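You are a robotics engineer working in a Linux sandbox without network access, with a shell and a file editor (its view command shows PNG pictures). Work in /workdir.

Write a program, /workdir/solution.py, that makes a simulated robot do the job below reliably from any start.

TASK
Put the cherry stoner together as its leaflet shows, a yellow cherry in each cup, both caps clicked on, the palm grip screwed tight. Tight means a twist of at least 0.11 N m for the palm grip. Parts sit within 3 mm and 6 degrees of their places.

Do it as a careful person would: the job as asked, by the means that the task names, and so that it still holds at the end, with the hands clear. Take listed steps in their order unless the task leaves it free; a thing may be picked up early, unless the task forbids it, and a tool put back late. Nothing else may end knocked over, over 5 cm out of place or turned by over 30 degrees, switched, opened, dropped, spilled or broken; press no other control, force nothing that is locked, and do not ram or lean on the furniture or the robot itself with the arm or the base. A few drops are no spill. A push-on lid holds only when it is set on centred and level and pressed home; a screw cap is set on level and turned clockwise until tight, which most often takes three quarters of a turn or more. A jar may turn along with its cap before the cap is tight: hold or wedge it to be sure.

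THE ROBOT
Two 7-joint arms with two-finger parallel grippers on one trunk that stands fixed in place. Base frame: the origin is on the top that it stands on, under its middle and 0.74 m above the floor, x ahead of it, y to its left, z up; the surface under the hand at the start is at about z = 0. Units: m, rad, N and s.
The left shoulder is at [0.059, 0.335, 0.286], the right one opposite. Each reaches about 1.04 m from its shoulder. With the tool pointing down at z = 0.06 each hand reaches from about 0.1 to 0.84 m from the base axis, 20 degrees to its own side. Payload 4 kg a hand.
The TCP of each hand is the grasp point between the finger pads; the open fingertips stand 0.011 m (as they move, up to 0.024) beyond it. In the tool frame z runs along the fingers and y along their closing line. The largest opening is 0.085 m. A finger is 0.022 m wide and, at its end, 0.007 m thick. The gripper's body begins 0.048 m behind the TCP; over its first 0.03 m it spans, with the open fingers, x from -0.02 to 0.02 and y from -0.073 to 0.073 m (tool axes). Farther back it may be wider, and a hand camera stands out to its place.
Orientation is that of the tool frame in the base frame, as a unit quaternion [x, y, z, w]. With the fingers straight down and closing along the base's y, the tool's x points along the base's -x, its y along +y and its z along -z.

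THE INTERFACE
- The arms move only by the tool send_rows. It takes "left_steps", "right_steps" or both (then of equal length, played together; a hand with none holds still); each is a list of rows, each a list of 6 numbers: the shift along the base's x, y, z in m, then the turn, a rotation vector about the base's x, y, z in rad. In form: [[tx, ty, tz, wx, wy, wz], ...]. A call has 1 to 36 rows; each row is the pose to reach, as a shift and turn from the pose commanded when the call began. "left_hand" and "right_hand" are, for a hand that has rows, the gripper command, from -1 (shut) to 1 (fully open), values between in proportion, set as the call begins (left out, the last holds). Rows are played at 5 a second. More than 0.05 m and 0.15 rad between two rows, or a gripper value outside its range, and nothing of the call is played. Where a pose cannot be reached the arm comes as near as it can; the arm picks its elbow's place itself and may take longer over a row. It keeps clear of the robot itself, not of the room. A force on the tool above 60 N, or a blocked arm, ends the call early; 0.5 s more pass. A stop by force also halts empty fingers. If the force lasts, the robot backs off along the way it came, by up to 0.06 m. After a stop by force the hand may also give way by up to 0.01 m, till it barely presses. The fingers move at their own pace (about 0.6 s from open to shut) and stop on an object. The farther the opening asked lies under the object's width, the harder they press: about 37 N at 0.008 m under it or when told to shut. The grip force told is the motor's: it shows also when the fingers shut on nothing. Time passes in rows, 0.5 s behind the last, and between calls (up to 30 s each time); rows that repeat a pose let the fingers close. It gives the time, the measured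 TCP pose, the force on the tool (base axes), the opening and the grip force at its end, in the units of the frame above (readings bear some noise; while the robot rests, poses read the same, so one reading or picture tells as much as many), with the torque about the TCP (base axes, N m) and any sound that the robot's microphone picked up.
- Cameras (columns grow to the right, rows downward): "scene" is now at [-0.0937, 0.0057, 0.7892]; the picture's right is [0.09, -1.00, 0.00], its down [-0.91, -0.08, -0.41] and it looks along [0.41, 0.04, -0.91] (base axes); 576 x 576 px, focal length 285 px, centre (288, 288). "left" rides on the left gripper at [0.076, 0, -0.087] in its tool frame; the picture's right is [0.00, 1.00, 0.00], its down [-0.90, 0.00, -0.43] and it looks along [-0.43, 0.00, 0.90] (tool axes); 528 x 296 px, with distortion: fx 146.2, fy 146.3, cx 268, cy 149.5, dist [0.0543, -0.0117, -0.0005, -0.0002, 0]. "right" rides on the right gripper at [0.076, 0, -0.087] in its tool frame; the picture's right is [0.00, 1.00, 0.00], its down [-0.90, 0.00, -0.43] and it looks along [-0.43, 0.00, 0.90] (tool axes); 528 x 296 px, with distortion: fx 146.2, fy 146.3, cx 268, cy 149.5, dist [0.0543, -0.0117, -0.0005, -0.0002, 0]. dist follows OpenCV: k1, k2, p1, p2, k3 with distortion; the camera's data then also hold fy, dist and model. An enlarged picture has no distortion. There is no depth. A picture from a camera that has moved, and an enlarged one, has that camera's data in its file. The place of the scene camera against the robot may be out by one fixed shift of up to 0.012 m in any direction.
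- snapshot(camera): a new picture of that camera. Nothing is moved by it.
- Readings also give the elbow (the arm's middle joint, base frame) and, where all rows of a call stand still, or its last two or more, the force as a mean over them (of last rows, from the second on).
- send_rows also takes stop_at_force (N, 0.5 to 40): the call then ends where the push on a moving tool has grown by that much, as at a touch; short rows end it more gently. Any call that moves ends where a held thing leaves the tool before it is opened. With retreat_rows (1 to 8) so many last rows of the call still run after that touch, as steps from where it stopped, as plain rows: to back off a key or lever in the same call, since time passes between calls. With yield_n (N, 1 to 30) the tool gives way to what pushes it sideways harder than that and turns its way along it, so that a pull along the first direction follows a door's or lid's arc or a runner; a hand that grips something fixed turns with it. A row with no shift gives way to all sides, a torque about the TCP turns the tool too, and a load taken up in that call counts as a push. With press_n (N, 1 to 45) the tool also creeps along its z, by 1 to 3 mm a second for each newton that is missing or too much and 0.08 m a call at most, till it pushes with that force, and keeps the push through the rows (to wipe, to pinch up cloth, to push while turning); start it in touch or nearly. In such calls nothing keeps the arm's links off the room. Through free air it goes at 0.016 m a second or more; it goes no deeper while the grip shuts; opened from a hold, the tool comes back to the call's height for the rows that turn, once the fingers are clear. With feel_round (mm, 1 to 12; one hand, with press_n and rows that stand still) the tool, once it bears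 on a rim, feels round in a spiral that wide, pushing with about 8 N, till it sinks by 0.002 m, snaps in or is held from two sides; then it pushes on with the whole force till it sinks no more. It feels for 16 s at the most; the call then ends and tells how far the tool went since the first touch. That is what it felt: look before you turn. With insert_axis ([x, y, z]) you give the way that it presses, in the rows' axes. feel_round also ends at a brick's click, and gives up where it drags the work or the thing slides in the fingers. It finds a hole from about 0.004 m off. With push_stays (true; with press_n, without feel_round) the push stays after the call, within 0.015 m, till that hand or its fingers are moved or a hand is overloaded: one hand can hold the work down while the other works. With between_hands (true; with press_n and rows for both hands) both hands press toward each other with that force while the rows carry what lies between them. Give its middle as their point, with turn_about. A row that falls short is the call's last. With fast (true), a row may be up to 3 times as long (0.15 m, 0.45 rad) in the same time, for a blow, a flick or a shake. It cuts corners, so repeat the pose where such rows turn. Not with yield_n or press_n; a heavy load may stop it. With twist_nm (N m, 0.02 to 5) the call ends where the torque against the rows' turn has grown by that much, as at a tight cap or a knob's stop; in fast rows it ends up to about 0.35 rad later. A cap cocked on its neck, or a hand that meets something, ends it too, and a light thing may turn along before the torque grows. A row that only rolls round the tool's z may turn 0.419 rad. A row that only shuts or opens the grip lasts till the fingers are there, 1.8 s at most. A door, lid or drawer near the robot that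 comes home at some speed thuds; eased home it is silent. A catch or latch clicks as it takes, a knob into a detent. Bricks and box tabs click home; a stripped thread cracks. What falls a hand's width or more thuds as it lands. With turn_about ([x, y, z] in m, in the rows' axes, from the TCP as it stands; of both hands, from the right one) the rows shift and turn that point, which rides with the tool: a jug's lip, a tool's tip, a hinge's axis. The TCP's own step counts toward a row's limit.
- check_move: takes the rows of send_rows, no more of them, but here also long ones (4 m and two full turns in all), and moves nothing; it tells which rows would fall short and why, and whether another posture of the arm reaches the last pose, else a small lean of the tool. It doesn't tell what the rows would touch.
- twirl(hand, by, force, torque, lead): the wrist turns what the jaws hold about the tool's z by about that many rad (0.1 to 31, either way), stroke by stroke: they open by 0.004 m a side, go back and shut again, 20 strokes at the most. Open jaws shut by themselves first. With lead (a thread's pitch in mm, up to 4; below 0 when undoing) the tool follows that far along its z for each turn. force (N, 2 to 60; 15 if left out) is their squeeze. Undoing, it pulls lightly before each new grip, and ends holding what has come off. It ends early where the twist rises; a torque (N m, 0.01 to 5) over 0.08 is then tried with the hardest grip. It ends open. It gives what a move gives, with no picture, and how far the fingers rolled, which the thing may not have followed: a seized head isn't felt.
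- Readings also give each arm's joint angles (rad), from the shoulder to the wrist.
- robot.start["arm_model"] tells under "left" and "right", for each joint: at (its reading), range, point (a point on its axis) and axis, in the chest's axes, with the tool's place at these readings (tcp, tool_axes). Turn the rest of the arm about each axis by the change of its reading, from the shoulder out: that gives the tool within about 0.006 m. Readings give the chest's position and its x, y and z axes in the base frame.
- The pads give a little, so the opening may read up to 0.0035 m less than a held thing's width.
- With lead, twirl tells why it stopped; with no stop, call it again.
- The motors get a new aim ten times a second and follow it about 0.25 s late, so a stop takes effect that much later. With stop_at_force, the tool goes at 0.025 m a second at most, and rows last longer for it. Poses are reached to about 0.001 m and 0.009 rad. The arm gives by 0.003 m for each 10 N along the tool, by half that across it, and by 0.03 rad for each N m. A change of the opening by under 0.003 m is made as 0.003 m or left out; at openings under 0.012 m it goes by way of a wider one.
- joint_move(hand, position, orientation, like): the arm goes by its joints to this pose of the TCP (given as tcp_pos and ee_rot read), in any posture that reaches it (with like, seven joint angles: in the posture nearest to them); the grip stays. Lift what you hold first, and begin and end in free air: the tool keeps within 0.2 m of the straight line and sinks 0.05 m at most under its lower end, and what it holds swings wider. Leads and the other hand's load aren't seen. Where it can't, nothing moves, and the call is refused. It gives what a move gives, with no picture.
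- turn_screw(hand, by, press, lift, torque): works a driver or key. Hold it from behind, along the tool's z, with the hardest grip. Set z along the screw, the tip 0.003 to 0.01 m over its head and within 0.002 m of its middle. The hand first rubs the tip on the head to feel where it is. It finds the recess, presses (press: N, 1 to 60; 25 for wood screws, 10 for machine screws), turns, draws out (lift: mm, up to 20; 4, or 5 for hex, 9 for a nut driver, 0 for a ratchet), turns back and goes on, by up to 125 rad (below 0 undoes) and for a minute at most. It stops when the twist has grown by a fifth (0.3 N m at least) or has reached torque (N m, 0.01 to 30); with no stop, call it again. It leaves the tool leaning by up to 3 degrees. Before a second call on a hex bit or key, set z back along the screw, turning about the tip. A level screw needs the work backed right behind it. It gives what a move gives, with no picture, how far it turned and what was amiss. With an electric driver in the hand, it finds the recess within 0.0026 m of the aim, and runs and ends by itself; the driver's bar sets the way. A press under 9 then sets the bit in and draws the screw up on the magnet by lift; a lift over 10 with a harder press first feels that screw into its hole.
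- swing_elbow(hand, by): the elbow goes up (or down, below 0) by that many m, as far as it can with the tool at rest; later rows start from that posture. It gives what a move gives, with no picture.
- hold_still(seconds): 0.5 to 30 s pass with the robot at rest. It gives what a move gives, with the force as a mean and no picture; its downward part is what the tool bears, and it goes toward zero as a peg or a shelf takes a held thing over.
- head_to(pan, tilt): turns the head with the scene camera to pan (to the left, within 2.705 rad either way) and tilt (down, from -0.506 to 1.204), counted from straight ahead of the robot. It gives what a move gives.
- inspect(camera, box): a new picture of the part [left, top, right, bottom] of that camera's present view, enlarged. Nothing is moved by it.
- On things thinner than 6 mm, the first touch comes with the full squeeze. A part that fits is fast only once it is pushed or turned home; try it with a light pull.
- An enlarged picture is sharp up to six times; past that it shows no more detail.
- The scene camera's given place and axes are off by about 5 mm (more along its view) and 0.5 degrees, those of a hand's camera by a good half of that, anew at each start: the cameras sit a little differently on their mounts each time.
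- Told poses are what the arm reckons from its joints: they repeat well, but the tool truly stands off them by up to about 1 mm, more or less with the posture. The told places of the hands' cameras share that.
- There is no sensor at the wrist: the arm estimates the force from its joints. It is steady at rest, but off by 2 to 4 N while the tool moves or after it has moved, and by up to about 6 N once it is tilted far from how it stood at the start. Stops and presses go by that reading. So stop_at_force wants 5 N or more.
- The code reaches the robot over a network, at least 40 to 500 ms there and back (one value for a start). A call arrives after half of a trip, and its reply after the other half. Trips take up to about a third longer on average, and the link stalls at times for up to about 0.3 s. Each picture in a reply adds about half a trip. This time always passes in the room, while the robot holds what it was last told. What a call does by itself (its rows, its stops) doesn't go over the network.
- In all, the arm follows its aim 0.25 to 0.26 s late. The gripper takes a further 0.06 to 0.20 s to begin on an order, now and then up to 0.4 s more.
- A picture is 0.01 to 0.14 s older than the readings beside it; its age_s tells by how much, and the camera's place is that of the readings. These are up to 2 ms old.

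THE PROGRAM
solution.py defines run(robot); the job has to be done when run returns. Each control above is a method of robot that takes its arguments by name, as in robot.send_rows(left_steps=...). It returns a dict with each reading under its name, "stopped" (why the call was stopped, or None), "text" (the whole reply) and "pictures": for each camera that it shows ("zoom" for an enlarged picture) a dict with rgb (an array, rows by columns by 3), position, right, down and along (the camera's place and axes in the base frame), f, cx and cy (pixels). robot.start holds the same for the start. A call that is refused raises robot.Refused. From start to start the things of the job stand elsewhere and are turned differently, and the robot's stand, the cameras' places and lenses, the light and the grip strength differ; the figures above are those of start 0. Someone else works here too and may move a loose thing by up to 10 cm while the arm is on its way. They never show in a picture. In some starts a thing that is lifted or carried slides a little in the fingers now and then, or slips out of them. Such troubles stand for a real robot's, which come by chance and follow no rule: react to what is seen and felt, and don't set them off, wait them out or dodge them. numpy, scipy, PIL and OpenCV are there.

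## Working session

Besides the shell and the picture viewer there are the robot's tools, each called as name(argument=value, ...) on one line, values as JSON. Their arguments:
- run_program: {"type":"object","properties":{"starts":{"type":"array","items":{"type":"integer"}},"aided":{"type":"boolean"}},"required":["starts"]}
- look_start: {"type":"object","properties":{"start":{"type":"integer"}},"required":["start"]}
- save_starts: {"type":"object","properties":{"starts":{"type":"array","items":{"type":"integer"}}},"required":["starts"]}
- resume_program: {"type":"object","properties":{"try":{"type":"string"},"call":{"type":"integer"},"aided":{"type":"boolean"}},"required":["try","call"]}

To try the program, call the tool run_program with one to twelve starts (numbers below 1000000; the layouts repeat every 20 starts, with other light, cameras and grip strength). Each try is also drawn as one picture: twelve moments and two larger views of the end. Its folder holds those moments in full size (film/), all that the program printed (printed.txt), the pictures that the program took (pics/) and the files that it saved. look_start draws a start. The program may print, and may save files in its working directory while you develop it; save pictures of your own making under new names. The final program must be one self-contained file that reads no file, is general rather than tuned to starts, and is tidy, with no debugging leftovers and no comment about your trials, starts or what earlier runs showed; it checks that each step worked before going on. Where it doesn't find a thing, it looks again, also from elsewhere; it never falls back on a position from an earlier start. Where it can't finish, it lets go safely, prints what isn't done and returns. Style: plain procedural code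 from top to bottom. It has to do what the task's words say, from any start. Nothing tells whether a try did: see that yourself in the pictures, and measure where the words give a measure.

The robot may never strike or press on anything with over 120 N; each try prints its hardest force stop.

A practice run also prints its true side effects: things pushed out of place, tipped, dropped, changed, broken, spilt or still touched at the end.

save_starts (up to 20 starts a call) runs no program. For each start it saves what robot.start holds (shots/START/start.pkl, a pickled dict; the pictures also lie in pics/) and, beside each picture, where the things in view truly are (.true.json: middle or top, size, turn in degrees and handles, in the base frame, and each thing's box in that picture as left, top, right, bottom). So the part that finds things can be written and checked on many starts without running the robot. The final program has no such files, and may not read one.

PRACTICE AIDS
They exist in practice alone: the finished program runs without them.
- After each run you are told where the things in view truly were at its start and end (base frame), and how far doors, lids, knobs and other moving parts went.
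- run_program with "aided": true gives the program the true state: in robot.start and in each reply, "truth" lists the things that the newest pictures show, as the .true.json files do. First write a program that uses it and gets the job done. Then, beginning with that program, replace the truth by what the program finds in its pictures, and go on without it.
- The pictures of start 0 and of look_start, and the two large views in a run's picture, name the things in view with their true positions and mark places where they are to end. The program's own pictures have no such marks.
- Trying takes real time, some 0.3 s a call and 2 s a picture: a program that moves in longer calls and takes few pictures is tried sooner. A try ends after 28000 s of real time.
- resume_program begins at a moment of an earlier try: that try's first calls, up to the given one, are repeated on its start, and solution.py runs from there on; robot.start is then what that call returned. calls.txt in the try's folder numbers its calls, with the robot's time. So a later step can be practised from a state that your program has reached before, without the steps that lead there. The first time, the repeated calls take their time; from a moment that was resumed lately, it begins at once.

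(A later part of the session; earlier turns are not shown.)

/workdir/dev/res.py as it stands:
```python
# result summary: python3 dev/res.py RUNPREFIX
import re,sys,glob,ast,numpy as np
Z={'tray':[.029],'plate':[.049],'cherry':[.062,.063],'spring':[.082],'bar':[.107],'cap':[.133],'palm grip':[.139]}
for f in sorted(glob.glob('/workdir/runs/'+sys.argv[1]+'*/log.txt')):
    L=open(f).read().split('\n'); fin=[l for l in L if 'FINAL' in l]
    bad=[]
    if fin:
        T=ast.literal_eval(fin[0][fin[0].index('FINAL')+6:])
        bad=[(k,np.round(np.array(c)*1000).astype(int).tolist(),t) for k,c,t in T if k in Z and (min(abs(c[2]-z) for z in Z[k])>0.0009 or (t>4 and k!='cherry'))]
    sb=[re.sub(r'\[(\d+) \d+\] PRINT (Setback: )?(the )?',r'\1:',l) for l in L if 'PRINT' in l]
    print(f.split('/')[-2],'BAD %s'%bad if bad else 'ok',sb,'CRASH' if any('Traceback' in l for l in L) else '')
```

run_program(starts=[101,102,103,104,105,106,107,108,113,114], aided=true)

```text
start 101: the program ran to its end; ended at 806 s after 408 calls; force stops 0; side effects: none; picture: runs/034_start101/film.png
truly, at the start (base frame, m): stone tray middle [0.398, 0.295, 0.012], turned -90.0 degrees; cup plate middle [0.19, 0.068, 0.005], turned 78.0 degrees; yellow cherry middle [0.492, 0.27, 0.012], turned -115.0 degrees; yellow cherry middle [0.039, 0.165, 0.012], turned 116.0 degrees; yellow cherry middle [0.134, 0.28, 0.012], turned 179.0 degrees; yellow cherry middle [0.183, 0.329, 0.012], turned -35.0 degrees; yellow cherry middle [0.343, 0.263, 0.012], turned 173.0 degrees; yellow cherry middle [0.201, 0.077, 0.022], turned -120.0 degrees; return spring middle [0.163, -0.099, 0.007], turned -12.0 degrees; return spring middle [0.333, -0.316, 0.028], turned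 171.0 degrees; punch bar middle [0.415, 0.011, 0.037], turned -82.0 degrees; post cap middle [0.154, -0.183, 0.01], turned 62.0 degrees; post cap middle [0.159, -0.309, 0.01], turned 141.0 degrees; palm grip middle [0.212, -0.134, 0.017], turned -164.0 degrees; cherry stoner leaflet middle [0.578, -0.005, 0.133], turned -89.0 degrees; punch bar holder middle [0.415, 0.011, 0.023], turned -82.0 degrees
truly, at the end (base frame, m): stone tray middle [0.308, 0.03, 0.029], turned -90.0 degrees; cup plate middle [0.308, 0.029, 0.049], turned 90.0 degrees; yellow cherry middle [0.307, -0.051, 0.063], turned -72.0 degrees; yellow cherry middle [0.307, 0.013, 0.063], turned 13.0 degrees; yellow cherry middle [0.308, 0.109, 0.063], turned -59.0 degrees; yellow cherry middle [0.308, 0.077, 0.063], turned 72.0 degrees; yellow cherry middle [0.308, 0.045, 0.063], turned 66.0 degrees; yellow cherry middle [0.307, -0.019, 0.063], turned 137.0 degrees; return spring middle [0.308, 0.146, 0.082], turned -30.0 degrees; return spring middle [0.308, -0.087, 0.082], turned 111.0 degrees; punch bar middle [0.308, 0.03, 0.107], turned -90.0 degrees; post cap middle [0.308, -0.086, 0.133], turned -114.0 degrees; post cap middle [0.308, 0.146, 0.133], turned 98.0 degrees; palm grip middle [0.308, 0.03, 0.139], turned 48.0 degrees; blue chive pot middle [0.388, -0.485, 0.057], turned -90.0 degrees; herb planter leaflet middle [0.597, -0.71, 0.133], turned -90.0 degrees

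start 102: the program ran to its end; ended at 706 s after 358 calls; force stops 0; side effects: none; picture: runs/034_start102/film.png
truly, at the start (base frame, m): stone tray middle [0.462, 0.222, 0.012], turned -93.0 degrees; cup plate middle [0.277, -0.003, 0.005], turned -90.0 degrees; yellow cherry middle [0.122, 0.093, 0.012], turned -136.0 degrees; yellow cherry middle [0.394, 0.353, 0.012], turned -117.0 degrees; yellow cherry middle [0.137, 0.268, 0.012], turned 23.0 degrees; yellow cherry middle [0.404, 0.306, 0.012], turned -92.0 degrees; yellow cherry middle [0.398, 0.263, 0.012], turned -104.0 degrees; yellow cherry middle [0.159, -0.095, 0.012], turned -54.0 degrees; return spring middle [0.243, -0.21, 0.028], turned -106.0 degrees; return spring middle [0.333, -0.359, 0.028], turned -39.0 degrees; punch bar middle [0.453, -0.066, 0.037], turned -90.0 degrees; post cap middle [0.13, -0.17, 0.01], turned 103.0 degrees; post cap middle [0.505, 0.033, 0.01], turned -129.0 degrees; palm grip middle [0.322, -0.207, 0.017], turned 84.0 degrees; punch bar holder middle [0.453, -0.066, 0.023], turned -90.0 degrees; stoner base middle [0.358, -0.02, 0.068], turned -90.0 degrees
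truly, at the end (base frame, m): stone tray middle [0.358, -0.02, 0.029], turned -90.0 degrees; cup plate middle [0.357, -0.02, 0.049], turned -90.0 degrees; yellow cherry middle [0.357, -0.004, 0.063], turned 119.0 degrees; yellow cherry middle [0.357, -0.1, 0.063], turned -88.0 degrees; yellow cherry middle [0.357, 0.06, 0.063], turned 162.0 degrees; yellow cherry middle [0.357, -0.068, 0.063], turned 148.0 degrees; yellow cherry middle [0.357, -0.036, 0.063], turned 1.0 degrees; yellow cherry middle [0.357, 0.028, 0.063], turned 51.0 degrees; return spring middle [0.357, -0.136, 0.082], turned 73.0 degrees; return spring middle [0.357, 0.096, 0.082], turned -40.0 degrees; punch bar middle [0.357, -0.021, 0.107], turned -90.0 degrees; post cap middle [0.358, 0.096, 0.133], turned -31.0 degrees; post cap middle [0.358, -0.136, 0.133], turned 51.0 degrees; palm grip middle [0.357, -0.021, 0.139], turned -123.0 degrees; blue chive pot middle [0.438, -0.535, 0.057], turned -90.0 degrees; yellow thyme pot middle [0.298, -0.53, 0.044], turned -90.0 degrees

start 103: the program ran to its end; ended at 827 s after 441 calls; force stops 0; side effects: none; picture: runs/034_start103/film.png
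truly, at the start (base frame, m): stone tray middle [0.478, 0.284, 0.012], turned 111.0 degrees; cup plate middle [0.253, -0.02, 0.005], turned -90.0 degrees; yellow cherry middle [0.222, 0.325, 0.012], turned 141.0 degrees; yellow cherry middle [0.301, -0.006, 0.012], turned 91.0 degrees; yellow cherry middle [0.17, 0.024, 0.012], turned -164.0 degrees; yellow cherry middle [0.17, 0.114, 0.012], turned -120.0 degrees; yellow cherry middle [0.067, 0.064, 0.012], turned 3.0 degrees; yellow cherry middle [0.264, 0.081, 0.022], turned 68.0 degrees; return spring middle [0.213, -0.004, 0.028], turned 80.0 degrees; return spring middle [0.372, -0.275, 0.028], turned 10.0 degrees; punch bar middle [0.507, -0.05, 0.037], turned -92.0 degrees; post cap middle [0.505, -0.271, 0.01], turned -160.0 degrees; post cap middle [0.216, -0.227, 0.01], turned 54.0 degrees; palm grip middle [0.11, -0.207, 0.017], turned -68.0 degrees; cherry stoner leaflet middle [0.647, -0.02, 0.133], turned -90.0 degrees; stoner base middle [0.358, -0.02, 0.068], turned -90.0 degrees
truly, at the end (base frame, m): stone tray middle [0.357, -0.02, 0.029], turned 90.0 degrees; cup plate middle [0.357, -0.02, 0.049], turned -90.0 degrees; yellow cherry middle [0.357, 0.028, 0.063], turned -144.0 degrees; yellow cherry middle [0.357, 0.06, 0.063], turned 177.0 degrees; yellow cherry middle [0.357, -0.068, 0.063], turned -71.0 degrees; yellow cherry middle [0.357, -0.004, 0.063], turned 120.0 degrees; yellow cherry middle [0.357, -0.036, 0.063], turned 32.0 degrees; yellow cherry middle [0.357, -0.1, 0.063], turned 171.0 degrees; return spring middle [0.358, -0.137, 0.082], turned 74.0 degrees; return spring middle [0.357, 0.096, 0.082], turned 10.0 degrees; punch bar middle [0.358, -0.019, 0.107], turned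 -90.0 degrees; post cap middle [0.358, -0.136, 0.133], turned -175.0 degrees; post cap middle [0.358, 0.096, 0.133], turned -125.0 degrees; palm grip middle [0.358, -0.019, 0.139], turned -112.0 degrees; blue chive pot middle [0.438, -0.535, 0.057], turned -90.0 degrees; yellow thyme pot middle [0.298, -0.53, 0.044], turned -90.0 degrees
Setback: the cap has slipped.

start 104: the program ran to its end; ended at 1820 s after 859 calls; force stops 0; side effects: none; picture: runs/034_start104/film.png
truly, at the start (base frame, m): stone tray middle [0.448, 0.245, 0.012], turned -90.0 degrees; cup plate middle [0.242, -0.026, 0.005], turned -90.0 degrees; yellow cherry middle [0.594, 0.227, 0.012], turned -143.0 degrees; yellow cherry middle [0.346, 0.383, 0.012], turned -139.0 degrees; yellow cherry middle [0.158, 0.126, 0.012], turned -48.0 degrees; yellow cherry middle [0.506, 0.139, 0.012], turned 41.0 degrees; yellow cherry middle [0.155, 0.357, 0.012], turned -159.0 degrees; yellow cherry middle [0.389, 0.313, 0.012], turned -50.0 degrees; return spring middle [0.495, -0.166, 0.028], turned 120.0 degrees; return spring middle [0.284, -0.308, 0.028], turned -42.0 degrees; punch bar middle [0.132, 0.083, 0.012], turned 104.0 degrees; post cap middle [0.186, -0.182, 0.01], turned -114.0 degrees; post cap middle [0.177, -0.118, 0.01], turned -174.0 degrees; palm grip middle [0.583, -0.362, 0.017], turned 114.0 degrees; punch bar holder middle [0.473, -0.02, 0.023], turned -90.0 degrees; cherry stoner leaflet middle [0.644, -0.029, 0.133], turned -91.0 degrees
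truly, at the end (base frame, m): stone tray middle [0.358, -0.02, 0.029], turned -90.0 degrees; cup plate middle [0.358, -0.021, 0.049], turned -90.0 degrees; yellow cherry middle [0.358, -0.069, 0.063], turned 51.0 degrees; yellow cherry middle [0.358, -0.005, 0.063], turned -80.0 degrees; yellow cherry middle [0.357, 0.059, 0.063], turned -151.0 degrees; yellow cherry middle [0.358, -0.101, 0.063], turned 112.0 degrees; yellow cherry middle [0.358, 0.027, 0.063], turned 123.0 degrees; yellow cherry middle [0.358, -0.037, 0.063], turned -124.0 degrees; return spring middle [0.357, -0.136, 0.082], turned -166.0 degrees; return spring middle [0.357, 0.096, 0.082], turned 137.0 degrees; punch bar middle [0.357, -0.021, 0.107], turned -90.0 degrees; post cap middle [0.358, 0.096, 0.133], turned 68.0 degrees; post cap middle [0.358, -0.136, 0.133], turned 6.0 degrees; palm grip middle [0.357, -0.021, 0.139], turned -156.0 degrees; blue chive pot middle [0.438, -0.535, 0.057], turned -90.0 degrees; orange basil pot middle [0.388, -0.445, 0.046], turned -90.0 degrees
Setback: the bar has slipped.
Setback: the fingers met something on their way to the bar.
Setback: there is no clear way for the hand.
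Setback: there is no clear way for the hand.
Setback: there is no clear way for the hand.
Setback: there is no clear way for the hand.
Setback: there is no clear way for the hand.

start 105: the program ran to its end; ended at 1139 s after 556 calls; force stops 0; side effects: none; picture: runs/034_start105/film.png
truly, at the start (base frame, m): stone tray middle [0.496, 0.321, 0.012], turned 3.0 degrees; cup plate middle [0.261, -0.017, 0.005], turned -92.0 degrees; yellow cherry middle [0.398, 0.251, 0.012], turned 95.0 degrees; yellow cherry middle [0.2, -0.004, 0.012], turned -74.0 degrees; yellow cherry middle [0.188, 0.059, 0.012], turned 18.0 degrees; yellow cherry middle [0.259, -0.065, 0.019], turned -73.0 degrees; yellow cherry middle [0.191, -0.098, 0.012], turned 60.0 degrees; yellow cherry middle [0.214, 0.159, 0.012], turned -13.0 degrees; return spring middle [0.161, -0.189, 0.028], turned 155.0 degrees; return spring middle [0.165, -0.276, 0.028], turned 138.0 degrees; punch bar middle [0.448, 0.058, 0.037], turned -93.0 degrees; post cap middle [0.512, -0.379, 0.01], turned 101.0 degrees; post cap middle [0.287, -0.342, 0.01], turned 50.0 degrees; palm grip middle [0.313, -0.254, 0.017], turned -118.0 degrees; cherry stoner leaflet middle [0.6, -0.008, 0.133], turned -90.0 degrees; orange basil pot middle [0.388, -0.445, 0.046], turned -90.0 degrees
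truly, at the end (base frame, m): stone tray middle [0.357, -0.021, 0.029], turned -90.0 degrees; cup plate middle [0.357, -0.02, 0.049], turned -90.0 degrees; yellow cherry middle [0.357, -0.068, 0.063], turned 34.0 degrees; yellow cherry middle [0.357, -0.036, 0.063], turned -150.0 degrees; yellow cherry middle [0.357, -0.004, 0.063], turned -88.0 degrees; yellow cherry middle [0.357, -0.1, 0.062], turned 138.0 degrees; yellow cherry middle [0.358, 0.028, 0.063], turned -152.0 degrees; yellow cherry middle [0.358, 0.06, 0.063], turned -118.0 degrees; return spring middle [0.357, -0.136, 0.082], turned 103.0 degrees; return spring middle [0.359, 0.095, 0.082], turned 92.0 degrees; punch bar middle [0.358, -0.02, 0.107], turned -90.0 degrees; post cap middle [0.357, -0.136, 0.133], turned -169.0 degrees; post cap middle [0.358, 0.096, 0.133], turned 159.0 degrees; palm grip middle [0.358, -0.02, 0.139], turned 170.0 degrees; blue chive pot middle [0.438, -0.535, 0.057], turned -90.0 degrees; orange basil pot middle [0.388, -0.445, 0.046], turned -90.0 degrees
Setback: the spring has slipped.
Setback: the palm grip has slipped.

start 106: the program ran to its end; ended at 1006 s after 532 calls; force stops 0; side effects: none; picture: runs/034_start106/film.png
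truly, at the start (base frame, m): stone tray middle [0.435, 0.452, 0.012], turned -104.0 degrees; cup plate middle [0.171, 0.287, 0.005], turned -85.0 degrees; yellow cherry middle [0.127, 0.551, 0.012], turned 46.0 degrees; yellow cherry middle [0.15, 0.405, 0.022], turned 69.0 degrees; yellow cherry middle [0.119, 0.482, 0.012], turned -52.0 degrees; yellow cherry middle [0.253, 0.138, 0.012], turned -111.0 degrees; yellow cherry middle [0.506, 0.312, 0.012], turned -7.0 degrees; yellow cherry middle [0.187, 0.523, 0.012], turned 148.0 degrees; return spring middle [0.497, -0.075, 0.028], turned -104.0 degrees; return spring middle [0.4, 0.023, 0.028], turned 92.0 degrees; punch bar middle [0.478, 0.133, 0.037], turned -83.0 degrees; post cap middle [0.32, -0.05, 0.01], turned 58.0 degrees; post cap middle [0.09, 0.118, 0.01], turned 85.0 degrees; palm grip middle [0.147, 0.071, 0.017], turned -68.0 degrees; spring holder middle [0.428, -0.07, 0.016], turned -90.0 degrees; punch bar holder middle [0.478, 0.133, 0.023], turned -83.0 degrees
truly, at the end (base frame, m): stone tray middle [0.359, 0.181, 0.029], turned -90.0 degrees; cup plate middle [0.358, 0.18, 0.049], turned -90.0 degrees; yellow cherry middle [0.358, 0.228, 0.063], turned 43.0 degrees; yellow cherry middle [0.358, 0.132, 0.063], turned -51.0 degrees; yellow cherry middle [0.358, 0.26, 0.063], turned -36.0 degrees; yellow cherry middle [0.358, 0.164, 0.063], turned 128.0 degrees; yellow cherry middle [0.358, 0.1, 0.063], turned 53.0 degrees; yellow cherry middle [0.358, 0.196, 0.063], turned 12.0 degrees; return spring middle [0.358, 0.063, 0.082], turned 76.0 degrees; return spring middle [0.358, 0.296, 0.082], turned 104.0 degrees; punch bar middle [0.358, 0.18, 0.107], turned -90.0 degrees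; post cap middle [0.358, 0.064, 0.133], turned 103.0 degrees; post cap middle [0.358, 0.296, 0.133], turned 24.0 degrees; palm grip middle [0.358, 0.18, 0.139], turned -165.0 degrees; planter tank middle [0.433, -0.56, 0.034], turned -90.0 degrees; herb planter leaflet middle [0.647, -0.56, 0.133], turned -90.0 degrees
Setback: the spring has slipped.
Setback: the palm grip has slipped.

start 107: the program ran to its end; ended at 813 s after 479 calls; force stops 0; side effects: none; picture: runs/034_start107/film.png
truly, at the start (base frame, m): stone tray middle [0.479, 0.259, 0.012], turned 90.0 degrees; cup plate middle [0.253, -0.02, 0.005], turned -90.0 degrees; yellow cherry middle [0.413, 0.204, 0.012], turned -179.0 degrees; yellow cherry middle [0.286, 0.055, 0.012], turned 4.0 degrees; yellow cherry middle [0.193, -0.054, 0.012], turned 171.0 degrees; yellow cherry middle [0.143, 0.09, 0.012], turned 125.0 degrees; yellow cherry middle [0.29, 0.35, 0.012], turned 160.0 degrees; yellow cherry middle [0.177, -0.009, 0.012], turned -131.0 degrees; return spring middle [0.174, -0.275, 0.028], turned -155.0 degrees; return spring middle [0.214, -0.336, 0.028], turned 169.0 degrees; punch bar middle [0.497, 0.011, 0.037], turned -94.0 degrees; post cap middle [0.501, -0.208, 0.01], turned 125.0 degrees; post cap middle [0.281, -0.264, 0.01], turned -104.0 degrees; palm grip middle [0.216, -0.197, 0.017], turned -33.0 degrees; spring holder middle [0.428, -0.27, 0.016], turned -90.0 degrees; cherry stoner leaflet middle [0.647, -0.02, 0.133], turned -90.0 degrees
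truly, at the end (base frame, m): stone tray middle [0.357, -0.021, 0.029], turned 90.0 degrees; cup plate middle [0.357, -0.02, 0.049], turned -90.0 degrees; yellow cherry middle [0.357, -0.1, 0.063], turned -73.0 degrees; yellow cherry middle [0.357, -0.068, 0.063], turned -73.0 degrees; yellow cherry middle [0.358, -0.004, 0.063], turned -38.0 degrees; yellow cherry middle [0.358, 0.028, 0.063], turned 3.0 degrees; yellow cherry middle [0.358, 0.06, 0.063], turned -155.0 degrees; yellow cherry middle [0.357, -0.036, 0.063], turned 20.0 degrees; return spring middle [0.357, -0.135, 0.082], turned -155.0 degrees; return spring middle [0.358, 0.096, 0.082], turned 124.0 degrees; punch bar middle [0.358, -0.02, 0.107], turned -90.0 degrees; post cap middle [0.358, -0.136, 0.133], turned 165.0 degrees; post cap middle [0.358, 0.096, 0.133], turned -152.0 degrees; palm grip middle [0.358, -0.02, 0.139], turned -167.0 degrees; blue chive pot middle [0.438, -0.535, 0.057], turned -90.0 degrees; orange basil pot middle [0.388, -0.445, 0.046], turned -90.0 degrees
Setback: the tray has slipped.
Setback: the tray has slipped.

start 108: the program ran to its end; ended at 758 s after 387 calls; force stops 0; side effects: none; picture: runs/034_start108/film.png
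truly, at the start (base frame, m): stone tray middle [0.434, 0.245, 0.012], turned -85.0 degrees; cup plate middle [0.253, -0.02, 0.005], turned -90.0 degrees; yellow cherry middle [0.062, 0.229, 0.012], turned -166.0 degrees; yellow cherry middle [0.17, 0.007, 0.012], turned -88.0 degrees; yellow cherry middle [0.179, 0.113, 0.012], turned -171.0 degrees; yellow cherry middle [0.208, 0.24, 0.012], turned 110.0 degrees; yellow cherry middle [0.263, 0.369, 0.012], turned 100.0 degrees; yellow cherry middle [0.262, 0.065, 0.022], turned 118.0 degrees; return spring middle [0.29, -0.013, 0.028], turned -16.0 degrees; return spring middle [0.217, -0.09, 0.028], turned -85.0 degrees; punch bar middle [0.448, -0.019, 0.037], turned -88.0 degrees; post cap middle [0.314, -0.244, 0.01], turned 35.0 degrees; post cap middle [0.248, -0.255, 0.01], turned 14.0 degrees; palm grip middle [0.256, -0.368, 0.017], turned -164.0 degrees; cherry holder middle [0.318, 0.24, 0.007], turned -90.0 degrees; punch bar holder middle [0.448, -0.019, 0.023], turned -88.0 degrees
truly, at the end (base frame, m): stone tray middle [0.358, -0.02, 0.029], turned -90.0 degrees; cup plate middle [0.357, -0.02, 0.049], turned -90.0 degrees; yellow cherry middle [0.357, 0.06, 0.063], turned -45.0 degrees; yellow cherry middle [0.357, -0.068, 0.063], turned -28.0 degrees; yellow cherry middle [0.357, -0.036, 0.063], turned 37.0 degrees; yellow cherry middle [0.357, -0.004, 0.063], turned 8.0 degrees; yellow cherry middle [0.357, 0.028, 0.063], turned 12.0 degrees; yellow cherry middle [0.357, -0.1, 0.063], turned 11.0 degrees; return spring middle [0.357, -0.136, 0.082], turned 28.0 degrees; return spring middle [0.358, 0.096, 0.082], turned 94.0 degrees; punch bar middle [0.357, -0.02, 0.107], turned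 -90.0 degrees; post cap middle [0.358, -0.136, 0.133], turned -146.0 degrees; post cap middle [0.358, 0.096, 0.133], turned -30.0 degrees; palm grip middle [0.357, -0.02, 0.139], turned -178.0 degrees; blue chive pot middle [0.438, -0.535, 0.057], turned -90.0 degrees; orange basil pot middle [0.388, -0.445, 0.046], turned -90.0 degrees

start 113: the program ran to its end; ended at 860 s after 435 calls; force stops 0; side effects: none; picture: runs/034_start113/film.png
truly, at the start (base frame, m): stone tray middle [0.398, 0.317, 0.012], turned -89.0 degrees; cup plate middle [0.197, 0.043, 0.005], turned -89.0 degrees; yellow cherry middle [0.082, 0.077, 0.012], turned -154.0 degrees; yellow cherry middle [0.442, 0.169, 0.012], turned -69.0 degrees; yellow cherry middle [0.12, 0.223, 0.012], turned 38.0 degrees; yellow cherry middle [0.332, 0.316, 0.012], turned -73.0 degrees; yellow cherry middle [0.474, 0.285, 0.012], turned -171.0 degrees; yellow cherry middle [0.135, 0.104, 0.012], turned -98.0 degrees; return spring middle [0.276, -0.238, 0.028], turned -151.0 degrees; return spring middle [0.184, -0.117, 0.028], turned 76.0 degrees; punch bar middle [0.401, 0.003, 0.037], turned -90.0 degrees; post cap middle [0.348, 0.196, 0.01], turned 180.0 degrees; post cap middle [0.232, -0.313, 0.01], turned 148.0 degrees; palm grip middle [0.098, -0.204, 0.017], turned 155.0 degrees; cherry stoner leaflet middle [0.578, -0.006, 0.133], turned -89.0 degrees; punch bar holder middle [0.401, 0.003, 0.023], turned -90.0 degrees
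truly, at the end (base frame, m): stone tray middle [0.307, 0.03, 0.029], turned -90.0 degrees; cup plate middle [0.307, 0.029, 0.049], turned -90.0 degrees; yellow cherry middle [0.307, 0.013, 0.063], turned -108.0 degrees; yellow cherry middle [0.307, -0.019, 0.063], turned 5.0 degrees; yellow cherry middle [0.307, 0.077, 0.063], turned -143.0 degrees; yellow cherry middle [0.307, 0.109, 0.063], turned -170.0 degrees; yellow cherry middle [0.307, -0.051, 0.063], turned -81.0 degrees; yellow cherry middle [0.307, 0.045, 0.063], turned 126.0 degrees; return spring middle [0.308, 0.146, 0.082], turned 21.0 degrees; return spring middle [0.308, -0.087, 0.082], turned -60.0 degrees; punch bar middle [0.308, 0.031, 0.107], turned -90.0 degrees; post cap middle [0.308, 0.146, 0.133], turned -34.0 degrees; post cap middle [0.308, -0.086, 0.133], turned 132.0 degrees; palm grip middle [0.308, 0.031, 0.139], turned 112.0 degrees; blue chive pot middle [0.388, -0.485, 0.057], turned -90.0 degrees; herb planter leaflet middle [0.597, -0.71, 0.133], turned -90.0 degrees
Setback: the cap is not where it was.

start 114: the program ran to its end; ended at 1535 s after 804 calls; force stops 1, the hardest at 60 N; side effects: none; picture: runs/034_start114/film.png
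truly, at the start (base frame, m): stone tray middle [0.508, 0.287, 0.012], turned -35.0 degrees; cup plate middle [0.251, -0.058, 0.005], turned -87.0 degrees; yellow cherry middle [0.141, 0.026, 0.012], turned -63.0 degrees; yellow cherry middle [0.447, 0.163, 0.012], turned -138.0 degrees; yellow cherry middle [0.284, -0.021, 0.012], turned -94.0 degrees; yellow cherry middle [0.224, 0.202, 0.012], turned 137.0 degrees; yellow cherry middle [0.236, 0.349, 0.012], turned 49.0 degrees; yellow cherry middle [0.35, 0.389, 0.012], turned 176.0 degrees; return spring middle [0.265, -0.157, 0.038], turned 15.0 degrees; return spring middle [0.18, -0.186, 0.028], turned 112.0 degrees; punch bar middle [0.473, -0.02, 0.037], turned -90.0 degrees; post cap middle [0.523, -0.047, 0.01], turned -177.0 degrees; post cap middle [0.426, -0.074, 0.01], turned 97.0 degrees; palm grip middle [0.233, -0.269, 0.017], turned 179.0 degrees; stoner base middle [0.358, -0.02, 0.068], turned -90.0 degrees; punch bar holder middle [0.473, -0.02, 0.023], turned -90.0 degrees
truly, at the end (base frame, m): stone tray middle [0.358, -0.02, 0.029], turned -90.0 degrees; cup plate middle [0.358, -0.02, 0.049], turned -90.0 degrees; yellow cherry middle [0.358, -0.036, 0.063], turned -33.0 degrees; yellow cherry middle [0.358, -0.1, 0.063], turned -121.0 degrees; yellow cherry middle [0.358, -0.068, 0.063], turned 161.0 degrees; yellow cherry middle [0.358, -0.004, 0.063], turned 30.0 degrees; yellow cherry middle [0.357, 0.06, 0.063], turned 34.0 degrees; yellow cherry middle [0.357, 0.028, 0.063], turned -125.0 degrees; return spring middle [0.358, -0.136, 0.082], turned -30.0 degrees; return spring middle [0.358, 0.096, 0.082], turned 97.0 degrees; punch bar middle [0.357, -0.019, 0.107], turned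 -90.0 degrees; post cap middle [0.358, 0.096, 0.133], turned -20.0 degrees; post cap middle [0.358, -0.136, 0.133], turned 112.0 degrees; palm grip middle [0.357, -0.019, 0.139], turned 1.0 degrees; blue chive pot middle [0.438, -0.535, 0.057], turned -90.0 degrees; orange basil pot middle [0.388, -0.445, 0.046], turned -90.0 degrees
Setback: the cap has slipped.
Setback: the cap has slipped.
Setback: there is no room for the cap.
Setback: the cap does not go into its seat.
```

```bash
cd /workdir && python3 dev/res.py 034; cat dev/lg.sh; grep -n "PRINT" runs/034_start104/log.txt
```

```text
034_start101 BAD [('spring', [308, 146, 82], 180)] [] 
034_start102 ok [] 
034_start103 ok ['307:cap has slipped.'] 
034_start104 ok ['293:bar has slipped.', '353:fingers met something on their way to the bar.', '416:there is no clear way for the hand.', '481:there is no clear way for the hand.', '546:there is no clear way for the hand.', '611:there is no clear way for the hand.', '676:there is no clear way for the hand.'] 
034_start105 ok ['249:spring has slipped.', '436:palm grip has slipped.'] 
034_start106 ok ['263:spring has slipped.', '414:palm grip has slipped.'] 
034_start107 ok ['60:tray has slipped.', '125:tray has slipped.'] 
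034_start108 ok [] 
034_start113 ok ['314:cap is not where it was.'] 
034_start114 ok ['314:cap has slipped.', '415:cap has slipped.', '489:there is no room for the cap.', '662:cap does not go into its seat.'] 
#!/bin/sh
# dev/lg.sh RUN from to
awk -v a=$2 -v b=$3 '{n=substr($1,2)+0} n>=a && n<=b' /workdir/runs/$1*/log.txt | sed "s/'stopped': 'stopped in r..: //; s/, 'stopped in row.*//; s/the force on the tool changed/FORCE/; s/   */ /g; s/3.141592653589793/pi/; s/-0\.0\b/0/g" | cut -c1-${4:-170}
266:[293 601] PRINT Setback: the bar has slipped.
306:[353 708] PRINT Setback: the fingers met something on their way to the bar.
348:[416 822] PRINT Setback: there is no clear way for the hand.
392:[481 944] PRINT Setback: there is no clear way for the hand.
436:[546 1067] PRINT Setback: there is no clear way for the hand.
480:[611 1190] PRINT Setback: there is no clear way for the hand.
524:[676 1315] PRINT Setback: there is no clear way for the hand.
```

```bash
cd /workdir && sed -n 245,350p runs/034_start104/log.txt | grep -v "rows \(left\|right\) [0-9]* hand=1.0" | cut -c1-330; echo ......; sed -n 545,600p runs/034_start104/log.txt | grep -v "rows \(left\|right\) [0-9]* hand=1.0" | cut -c1-250
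```

```text
[272 548]   feel to [357.2, 97.7, 182.4]
[273 552]    rows left 13 stop=6.0 -> [357.5, 97.7, 182.3] gap 14.1 F [0.4, 0.4, 1.3] sw -0.22 
[274 556]    rows left 2 stop=8 -> [357.7, 97.6, 110.9] gap 14.1 F [2.0, -0.9, 2.5] sw -0.24 
[275 558]    rows left 1 hand=-0.46 -> [357.4, 98.0, 110.5] gap 22.7 F [0.9, -0.6, 1.3] sw -0.24 
[276 562]    rows left 2 stop=8.0 -> [357.4, 98.5, 181.1] gap 22.7 F [-0.6, 1.6, 1.3] sw -0.22 
[278 562]   in_place True spring match 0.75 moved [0.3, 1.7, -0.6] turned [0.0, 0.0, -0.0] (2 pics to #147)
[278 562] WORK bar [0.0, 0.0, 80.0]
[280 574]    rows right 21 hand=-0.01 -> [356.6, -3.3, 211.2] gap 42.2 F [1.4, 0.0, -1.1]  
[282 574]   confirm base match 0.98 moved [-0.4, -0.2, 0.0] turned [0.0, 0.0, -0.0] (2 pics to #149)
[282 574]  HANDOVER right cost 3.77 (-16, 0, 0)
[282 574]  plan bar left cost 2.84 (-32, 0, 3.141592653589793) gap 21.0 from [105.0, 77.2, 12.0] to [348.0, -28.0, 252.0]
[284 587]    rows left 28 hand=-0.51 -> [149.8, 55.3, 99.7] gap 21.8 F [0.7, 1.1, 0.5]  
[285 588]    rows left 1 stop=8.0 -> [150.3, 55.4, 99.1] gap 21.8 F [1.2, 1.7, 0.0]  
[287 588]   confirm bar match 0.95 moved [1.0, 0.2, 1.8] turned [0.0, -0.0, -0.2] (2 pics to #151)
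[288 593]    rows left 3 stop=8.0 -> [150.9, 55.5, 29.0] gap 21.8 F [-0.9, 2.3, 3.1]  
[290 593]   confirm bar match 0.94 moved [0.2, -0.2, 2.0] turned [-0.0, -0.0, 0.1] (2 pics to #153)
[291 596]    rows left 1 hand=-1.0 -> [151.0, 55.5, 29.4] gap 12.2 F [-1.5, 1.3, 2.2]  
[292 600]    rows left 2 stop=15 -> [151.3, 55.4, 99.1] gap 12.2 F [0.7, 1.7, -1.9]  
[293 601]    rows left 36  -> [151.8, 54.8, 144.5] gap 0.0 F [-0.2, 2.2, 0.5]  {'stopped': 'stopped in r..: the held thing left the tool; ', 'stopped in row 4 (left hand)': 'the held thing left the tool; the commanded pose is now the measured one'}
[293 601] PRINT Setback: the bar has slipped.
[294 603]    rows left 1 hand=-0.51 -> [151.9, 54.5, 144.6] gap 20.8 F [-0.5, 1.5, 0.3]  
[295 606]    rows left 2 stop=8.0 -> [152.2, 54.6, 214.9] gap 20.8 F [-1.1, 1.3, 1.6]  
[344 660]   confirm base match 0.95 moved [-0.8, -0.9, -2.4] turned [0.0, -0.0, 0.0] (40 pics to #193)
[344 660]   in_place True cherry match 0.88 moved [1.3, 0.8, 0.6] turned [-0.0, 0.0, -0.0] (40 pics to #193)
[344 660]   in_place True cherry match 0.88 moved [1.4, 0.3, 0.3] turned [0.0, 0.0, -0.0] (40 pics to #193)
[344 660]   in_place True cherry match 0.87 moved [1.0, 0.6, 0.5] turned [-0.0, 0.0, 0.0] (40 pics to #193)
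[344 660]   in_place True cherry match 0.89 moved [0.9, 1.1, 0.7] turned [-0.0, 0.0, 0.0] (40 pics to #193)
[344 660]   in_place True cherry match 0.87 moved [1.4, 0.8, 0.5] turned [-0.0, 0.0, -0.0] (40 pics to #193)
[344 660]   in_place True cherry match 0.88 moved [0.7, 1.2, 0.2] turned [-0.0, 0.0, -0.0] (40 pics to #193)
[344 660]   in_place True spring match 0.84 moved [0.3, 0.9, -0.3] turned [0.0, 0.0, -0.0] (40 pics to #193)
[344 660]   in_place True spring match 0.79 moved [0.5, 2.1, -0.2] turned [0.0, 0.0, 0.0] (40 pics to #193)
[344 660] stock missing [] mounted 10 23.1s clutter 98 [('base', [356, -20, 0], 1.73), ('leaflet', [554, -26, 0], 1.22), ('bar', [207, 89, 12], 1.6), ('cherry holder', [317, 241, 0], 1.4), ('spring holder', [427, -270, 0], 1.44), ('bar holder', [472, -22, 0], 0.94), ('palm grip', [582, -362, 0], 1.51), ('cap', [185, -182, 0], 1.
[344 660] WORK bar [0.0, 0.0, 80.0]
[345 688]    rows left 21 hand=-0.01 -> [356.2, -4.9, 211.3] gap 41.6 F [-1.0, 0.5, 0.3]  
[347 688]   confirm base match 0.98 moved [1.6, 1.6, 0.0] turned [0.0, 0.0, 0.0] (2 pics to #195)
[347 688]  HANDOVER left cost 1.32 (16, 0, 0)
[347 688]  plan bar right cost 0.31 (-32, 0, 0) gap 30.0 from [207.1, 89.6, 12.0] to [412.0, -52.0, 252.0]
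[349 703]    rows right 32 hand=-0.29 -> [163.0, 110.7, 100.2] gap 29.4 F [1.1, 0.9, -1.2]  
[350 704]    rows right 1 stop=8.0 -> [163.2, 110.5, 99.1] gap 29.4 F [1.8, 0.4, 0.8]  
[352 704]   confirm bar match 0.95 moved [-0.2, -0.3, 1.6] turned [-0.0, 0.0, -0.2] (2 pics to #197)
[353 708]    rows right 3 stop=8.0 -> [163.2, 110.2, 46.6] gap 29.4 F [0.0, -0.1, -0.1]  {'stopped': 'stopped in r..: the force on the tool changed ', 'stopped in row 3 (right hand)': 'the force on the tool changed by as much as was asked; the commanded pose now li'}
[353 708] PRINT Setback: the fingers met something on their way to the bar.
[354 711]    rows right 2 stop=8.0 -> [163.0, 110.8, 96.9] gap 29.4 F [0.7, 0.6, -2.9]  
[403 765]   confirm base match 0.94 moved [-0.1, 0.0, -2.9] turned [0.0, -0.0, -0.0] (40 pics to #237)
[403 765]   in_place True cherry match 0.87 moved [1.3, 0.8, 0.6] turned [-0.0, 0.0, -0.0] (40 pics to #237)
[403 765]   in_place True cherry match 0.89 moved [1.5, 0.5, 0.4] turned [-0.0, 0.0, -0.0] (40 pics to #237)
[403 765]   in_place True cherry match 0.87 moved [1.1, 0.5, 0.6] turned [-0.0, 0.0, 0.0] (40 pics to #237)
[403 765]   in_place True cherry match 0.89 moved [1.0, 1.1, 0.6] turned [-0.0, 0.0, 0.0] (40 pics to #237)
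[403 765]   in_place True cherry match 0.87 moved [1.5, 0.8, 0.5] turned [-0.0, 0.0, -0.0] (40 pics to #237)
[403 765]   in_place True cherry match 0.88 moved [0.8, 1.2, 0.2] turned [-0.0, 0.0, -0.0] (40 pics to #237)
[403 765]   in_place True spring match 0.81 moved [0.6, 1.0, -0.3] turned [0.0, 0.0, -0.0] (40 pics to #237)
[403 765]   in_place True spring match 0.80 moved [0.6, 2.1, -0.5] turned [0.0, 0.0, 0.0] (40 pics to #237)
[403 765] stock missing [] mounted 10 24.3s clutter 99 [('base', [356, -20, 0], 1.73), ('leaflet', [554, -25, 0], 1.22), ('bar', [191, 188, 12], 1.57), ('cherry holder', [317, 241, 0], 1.39), ('spring holder', [427, -270, 0], 1.42), ('bar holder', [472, -22, 0], 0.95), ('palm grip', [582, -362, 0], 1.5), ('cap', [185, -182, 0], 
[403 765] WORK bar [0.0, 0.0, 80.0]
[404 795]    rows left 22 hand=-0.01 -> [356.0, -37.0, 211.1] gap 42.2 F [-0.3, 2.4, 1.2]  
[406 795]   confirm base match 0.98 moved [1.6, 1.5, 0.0] turned [0.0, -0.0, 0.1] (2 pics to #239)
[406 795]  HANDOVER left cost 1.53 (-16, 0, 0)
[406 795]  plan bar right cost 0.56 (32, 0, 0) gap 30.0 from [191.5, 188.5, 12.0] to [348.0, 28.0, 332.0]
[408 810]    rows right 33 hand=-0.29 -> [165.6, 148.0, 100.3] gap 29.4 F [0.5, 0.2, 1.2]  
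[409 811]    rows right 1 stop=8.0 -> [165.9, 147.9, 99.1] gap 29.4 F [-0.2, 0.8, 0.7]  
[411 811]   confirm bar match 0.95 moved [0.1, -0.7, 1.5] turned [0.0, 0.0, -0.2] (2 pics to #241)
[412 816]    rows right 3 stop=8.0 -> [166.0, 146.9, 28.5] gap 29.4 F [1.0, 0.8, 0.0]  
[414 816]   confirm bar match 0.88 moved [-0.3, 0.0, 1.7] turned [-0.0, 0.0, -0.1] (2 pics to #243)
[415 818]    rows right 1 hand=-1.0 -> [165.9, 147.0, 28.8] gap 12.2 F [1.2, 1.3, 0.3]  
[416 822]    rows right 2 stop=15 -> [166.1, 146.7, 99.3] gap 12.2 F [0.4, 0.1, -3.9]  
[416 822] PRINT Setback: there is no clear way for the hand.
[417 829]    rows right 2 stop=8.0 -> [165.9, 146.9, 28.6] gap 12.2 F [1.8, 0.9, -2.3]  
[418 830]    rows right 1 hand=-0.51 -> [165.7, 147.0, 28.7] gap 21.1 F [0.7, 1.3, -0.7]  
......
[728 1382]   confirm base match 0.93 moved [0.1, -0.1, -3.2] turned [0.0, -0.0, 0.0] (40 pics to #467)
[728 1382]   in_place True cherry match 0.86 moved [1.4, 0.9, 0.2] turned [-0.0, 0.0, -0.0] (40 pics to #467)
[728 1382]   in_place True cherry match 0.89 moved [1.6, 0.4, 0.1] turned [-0.0, 0.0, -0.0] (40 pics to #467)
[728 1382]   in_place True cherry match 0.87 moved [1.2, 0.6, 0.4] turned [-0.0, 0.0, 0.0] (40 pics to #467)
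[728 1382]   in_place True cherry match 0.89 moved [1.1, 1.2, 0.3] turned [-0.0, 0.0, 0.0] (40 pics to #467)
[728 1382]   in_place True cherry match 0.88 moved [1.6, 0.8, 0.2] turned [-0.0, 0.0, -0.0] (40 pics to #467)
[728 1382]   in_place True cherry match 0.88 moved [0.9, 1.4, -0.0] turned [-0.0, 0.0, -0.0] (40 pics to #467)
[728 1382]   in_place True spring match 0.82 moved [0.6, 1.0, -0.6] turned [0.0, 0.0, -0.0] (40 pics to #467)
[728 1382]   in_place True spring match 0.80 moved [0.6, 2.3, -0.3] turned [0.0, 0.0, 0.0] (40 pics to #467)
[728 1382] stock missing [] mounted 10 26.5s clutter 99 [('base', [356, -20, 0], 1.73), ('leaflet', [554, -26, 0], 1.22), ('bar', [190, 187, 12], 1.56), ('cherry holder', [317, 241, 0], 1.4), ('spring holder', [427, -270, 0], 1.42), ('bar holder', [4
[728 1382] WORK bar [0.0, 0.0, 80.0]
[728 1382]  plan bar left cost 2.01 (32, -24, 3.141592653589793) gap 30.0 from [190.5, 187.7, 12.0] to [226.1, 9.6, 28.4]
[729 1417]    rows left 19 hand=-0.29 -> [173.5, 113.3, 100.0] gap 30.7 F [0.3, 3.9, 0.4]  
[730 1418]    rows left 1 stop=8.0 -> [173.8, 113.5, 92.2] gap 30.7 F [-1.2, 3.6, -1.5]  
[732 1418]   confirm bar match 0.93 moved [2.0, -1.5, 2.6] turned [0.0, 0.0, -0.1] (2 pics to #469)
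[733 1423]    rows left 3 stop=8.0 -> [168.0, 138.9, 28.8] gap 30.7 F [-0.2, 1.4, 0.7]  
[735 1423]   confirm bar match 0.92 moved [-0.6, -1.1, 2.5] turned [0.0, 0.0, -0.4] (2 pics to #471)
[736 1426]    rows left 1 hand=-1.0 -> [168.1, 138.9, 29.1] gap 12.2 F [0.3, 1.4, 0.7]  
[737 1430]    rows left 2 stop=15 -> [173.1, 121.0, 95.1] gap 12.2 F [-1.0, 2.2, -2.8]  
[738 1432]    rows left 7  -> [226.7, 9.1, 100.3] gap 12.2 F [-1.4, 2.1, -2.8]  
[739 1434]    rows left 1 stop=8.0 -> [226.5, 9.6, 98.5] gap 12.2 F [-1.0, 2.1, -1.6]  
[740 1437]    rows left 2 stop=8.0 -> [226.1, 10.0, 36.9] gap 12.2 F [-0.4, 1.9, -2.3]  
[740 1437]   feel to [226.1, 9.6, 28.4]
[741 1439]    rows left 6 stop=6.0 -> [226.0, 9.1, 29.0] gap 12.2 F [0.4, 1.9, -1.2]  
[742 1440]    rows left 1 hand=-0.51 -> [226.0, 9.2, 29.0] gap 21.1 F [0.2, 2.6, -0.8]  
[743 1444]    rows left 2 stop=8.0 -> [233.4, -17.9, 92.4] gap 21.1 F [-0.4, 2.3, -0.5]  
[746 1444]   confirm bar match 0.64 moved [0.1, 0.3, 1.8] turned [0.0, 0.0, -0.1] (3 pics to #474)
[746 1444] WORK bar [0.0, 0.0, 80.0]
[748 1458]    rows right 20 hand=-0.01 -> [355.8, -37.0, 211.4] gap 42.2 F [0.5, 2.0, 0.6]  
[750 1458]   confirm base match 0.97 moved [1.0, 0.5, 0.0] turned [0.0, 0.0, -0.0] (2 pics to #476)
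[750 1458]  HANDOVER right cost 1.07 (16, 0, 0)
[750 1458]  plan bar left cost 0.10 (32, 0, 3.141592653589793) gap 30.0 from [250.8, 57.0, 12.0] to [412.0, 52.0, 332.0]
[752 1470]    rows left 23 hand=-0.29 -> [224.2, 17.2, 145.0] gap 29.4 F [0.2, 1.7, 0.6]  
[753 1473]    rows left 1 stop=8.0 -> [224.4, 17.1, 98.7] gap 29.4 F [-0.3, 0.7, -0.4]  
[755 1473]   confirm bar match 0.89 moved [0.1, -0.3, 1.9] turned [0.0, 0.0, -0.1] (2 pics to #478)
[756 1478]    rows left 3 stop=8.0 -> [224.4, 16.2, 28.6] gap 29.4 F [-0.3, 2.2, 0.3]  
[758 1478]   confirm bar match 0.81 moved [0.3, -0.1, 1.9] turned [-0.0, -0.0, -0.1] (2 pics to #480)
[759 1481]    rows left 1 hand=-1.0 -> [224.5, 16.1, 28.9] gap 12.2 F [-0.4, 1.9, 1.4]  
[760 1485]    rows left 2 stop=15 -> [224.5, 16.8, 99.2] gap 12.2 F [-0.5, 2.0, -3.4]  
[761 1489]    rows left 15  -> [412.5, 52.1, 332.4] gap 12.2 F [-1.0, -1.0, -1.5]  
[764 1489]   load  bar match 0.55 moved [0.7, -1.1, -0.9] turned [0.0, -0.0, 0.0] (3 pics to #483) 
[765 1496]    rows right 20 hand=-0.01 -> [363.6, -20.6, 380.4] gap 42.2 F [2.8, -0.5, -0.3]  
[767 1496]   confirm bar match 0.78 moved [-0.8, -1.2, -1.4] turned [-0.0, 0.1, 0.0] (2 pics to #485)
[768 1501]    rows right 3 stop=8.0 -> [362.7, 28.2, 329.4] gap 42.2 F [1.5, 0.4, -1.6]  
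[770 1501]   confirm bar match 0.77 moved [0.0, -0.1, -0.2] turned [-0.0, 0.0, 0.0] (2 pics to #487)
[771 1504]    rows right 1 hand=-1.0 -> [362.9, 28.0, 329.7] gap 24.0 F [1.4, 0.5, -2.0]  
[772 1505]    rows left 1 hand=-0.51 -> [412.7, 52.2, 331.7] gap 21.1 F [0.1, 0.9, -0.4]  
[773 1509]    rows left 2 stop=8.0 -> [412.4, 101.4, 381.9] gap 21.1 F [-0.2, 0.7, 0.1]  
[775 1519]    rows right 17  -> [357.1, -36.6, 181.7] gap 24.0 F [1.3, 0.2, 1.2]  
[778 1519]   load  bar match 0.81 moved [0.4, -0.0, 0.1] turned [0.0, 0.0, -0.0] (3 pics to #490) 
[779 1519]   confirm base match 0.92 moved [-1.9, 1.1, -0.0] turned [0.0, -0.0, -0.0] (1 pics to #491)
[780 1523]    rows right 2 stop=8.0 -> [357.0, -36.9, 165.9] gap 24.0 F [-0.2, 0.6, 1.7]  
[783 1523]   load  bar match 0.82 moved [-0.1, -0.0, 0.3] turned [0.0, -0.0, -0.0] (3 pics to #494) 
```

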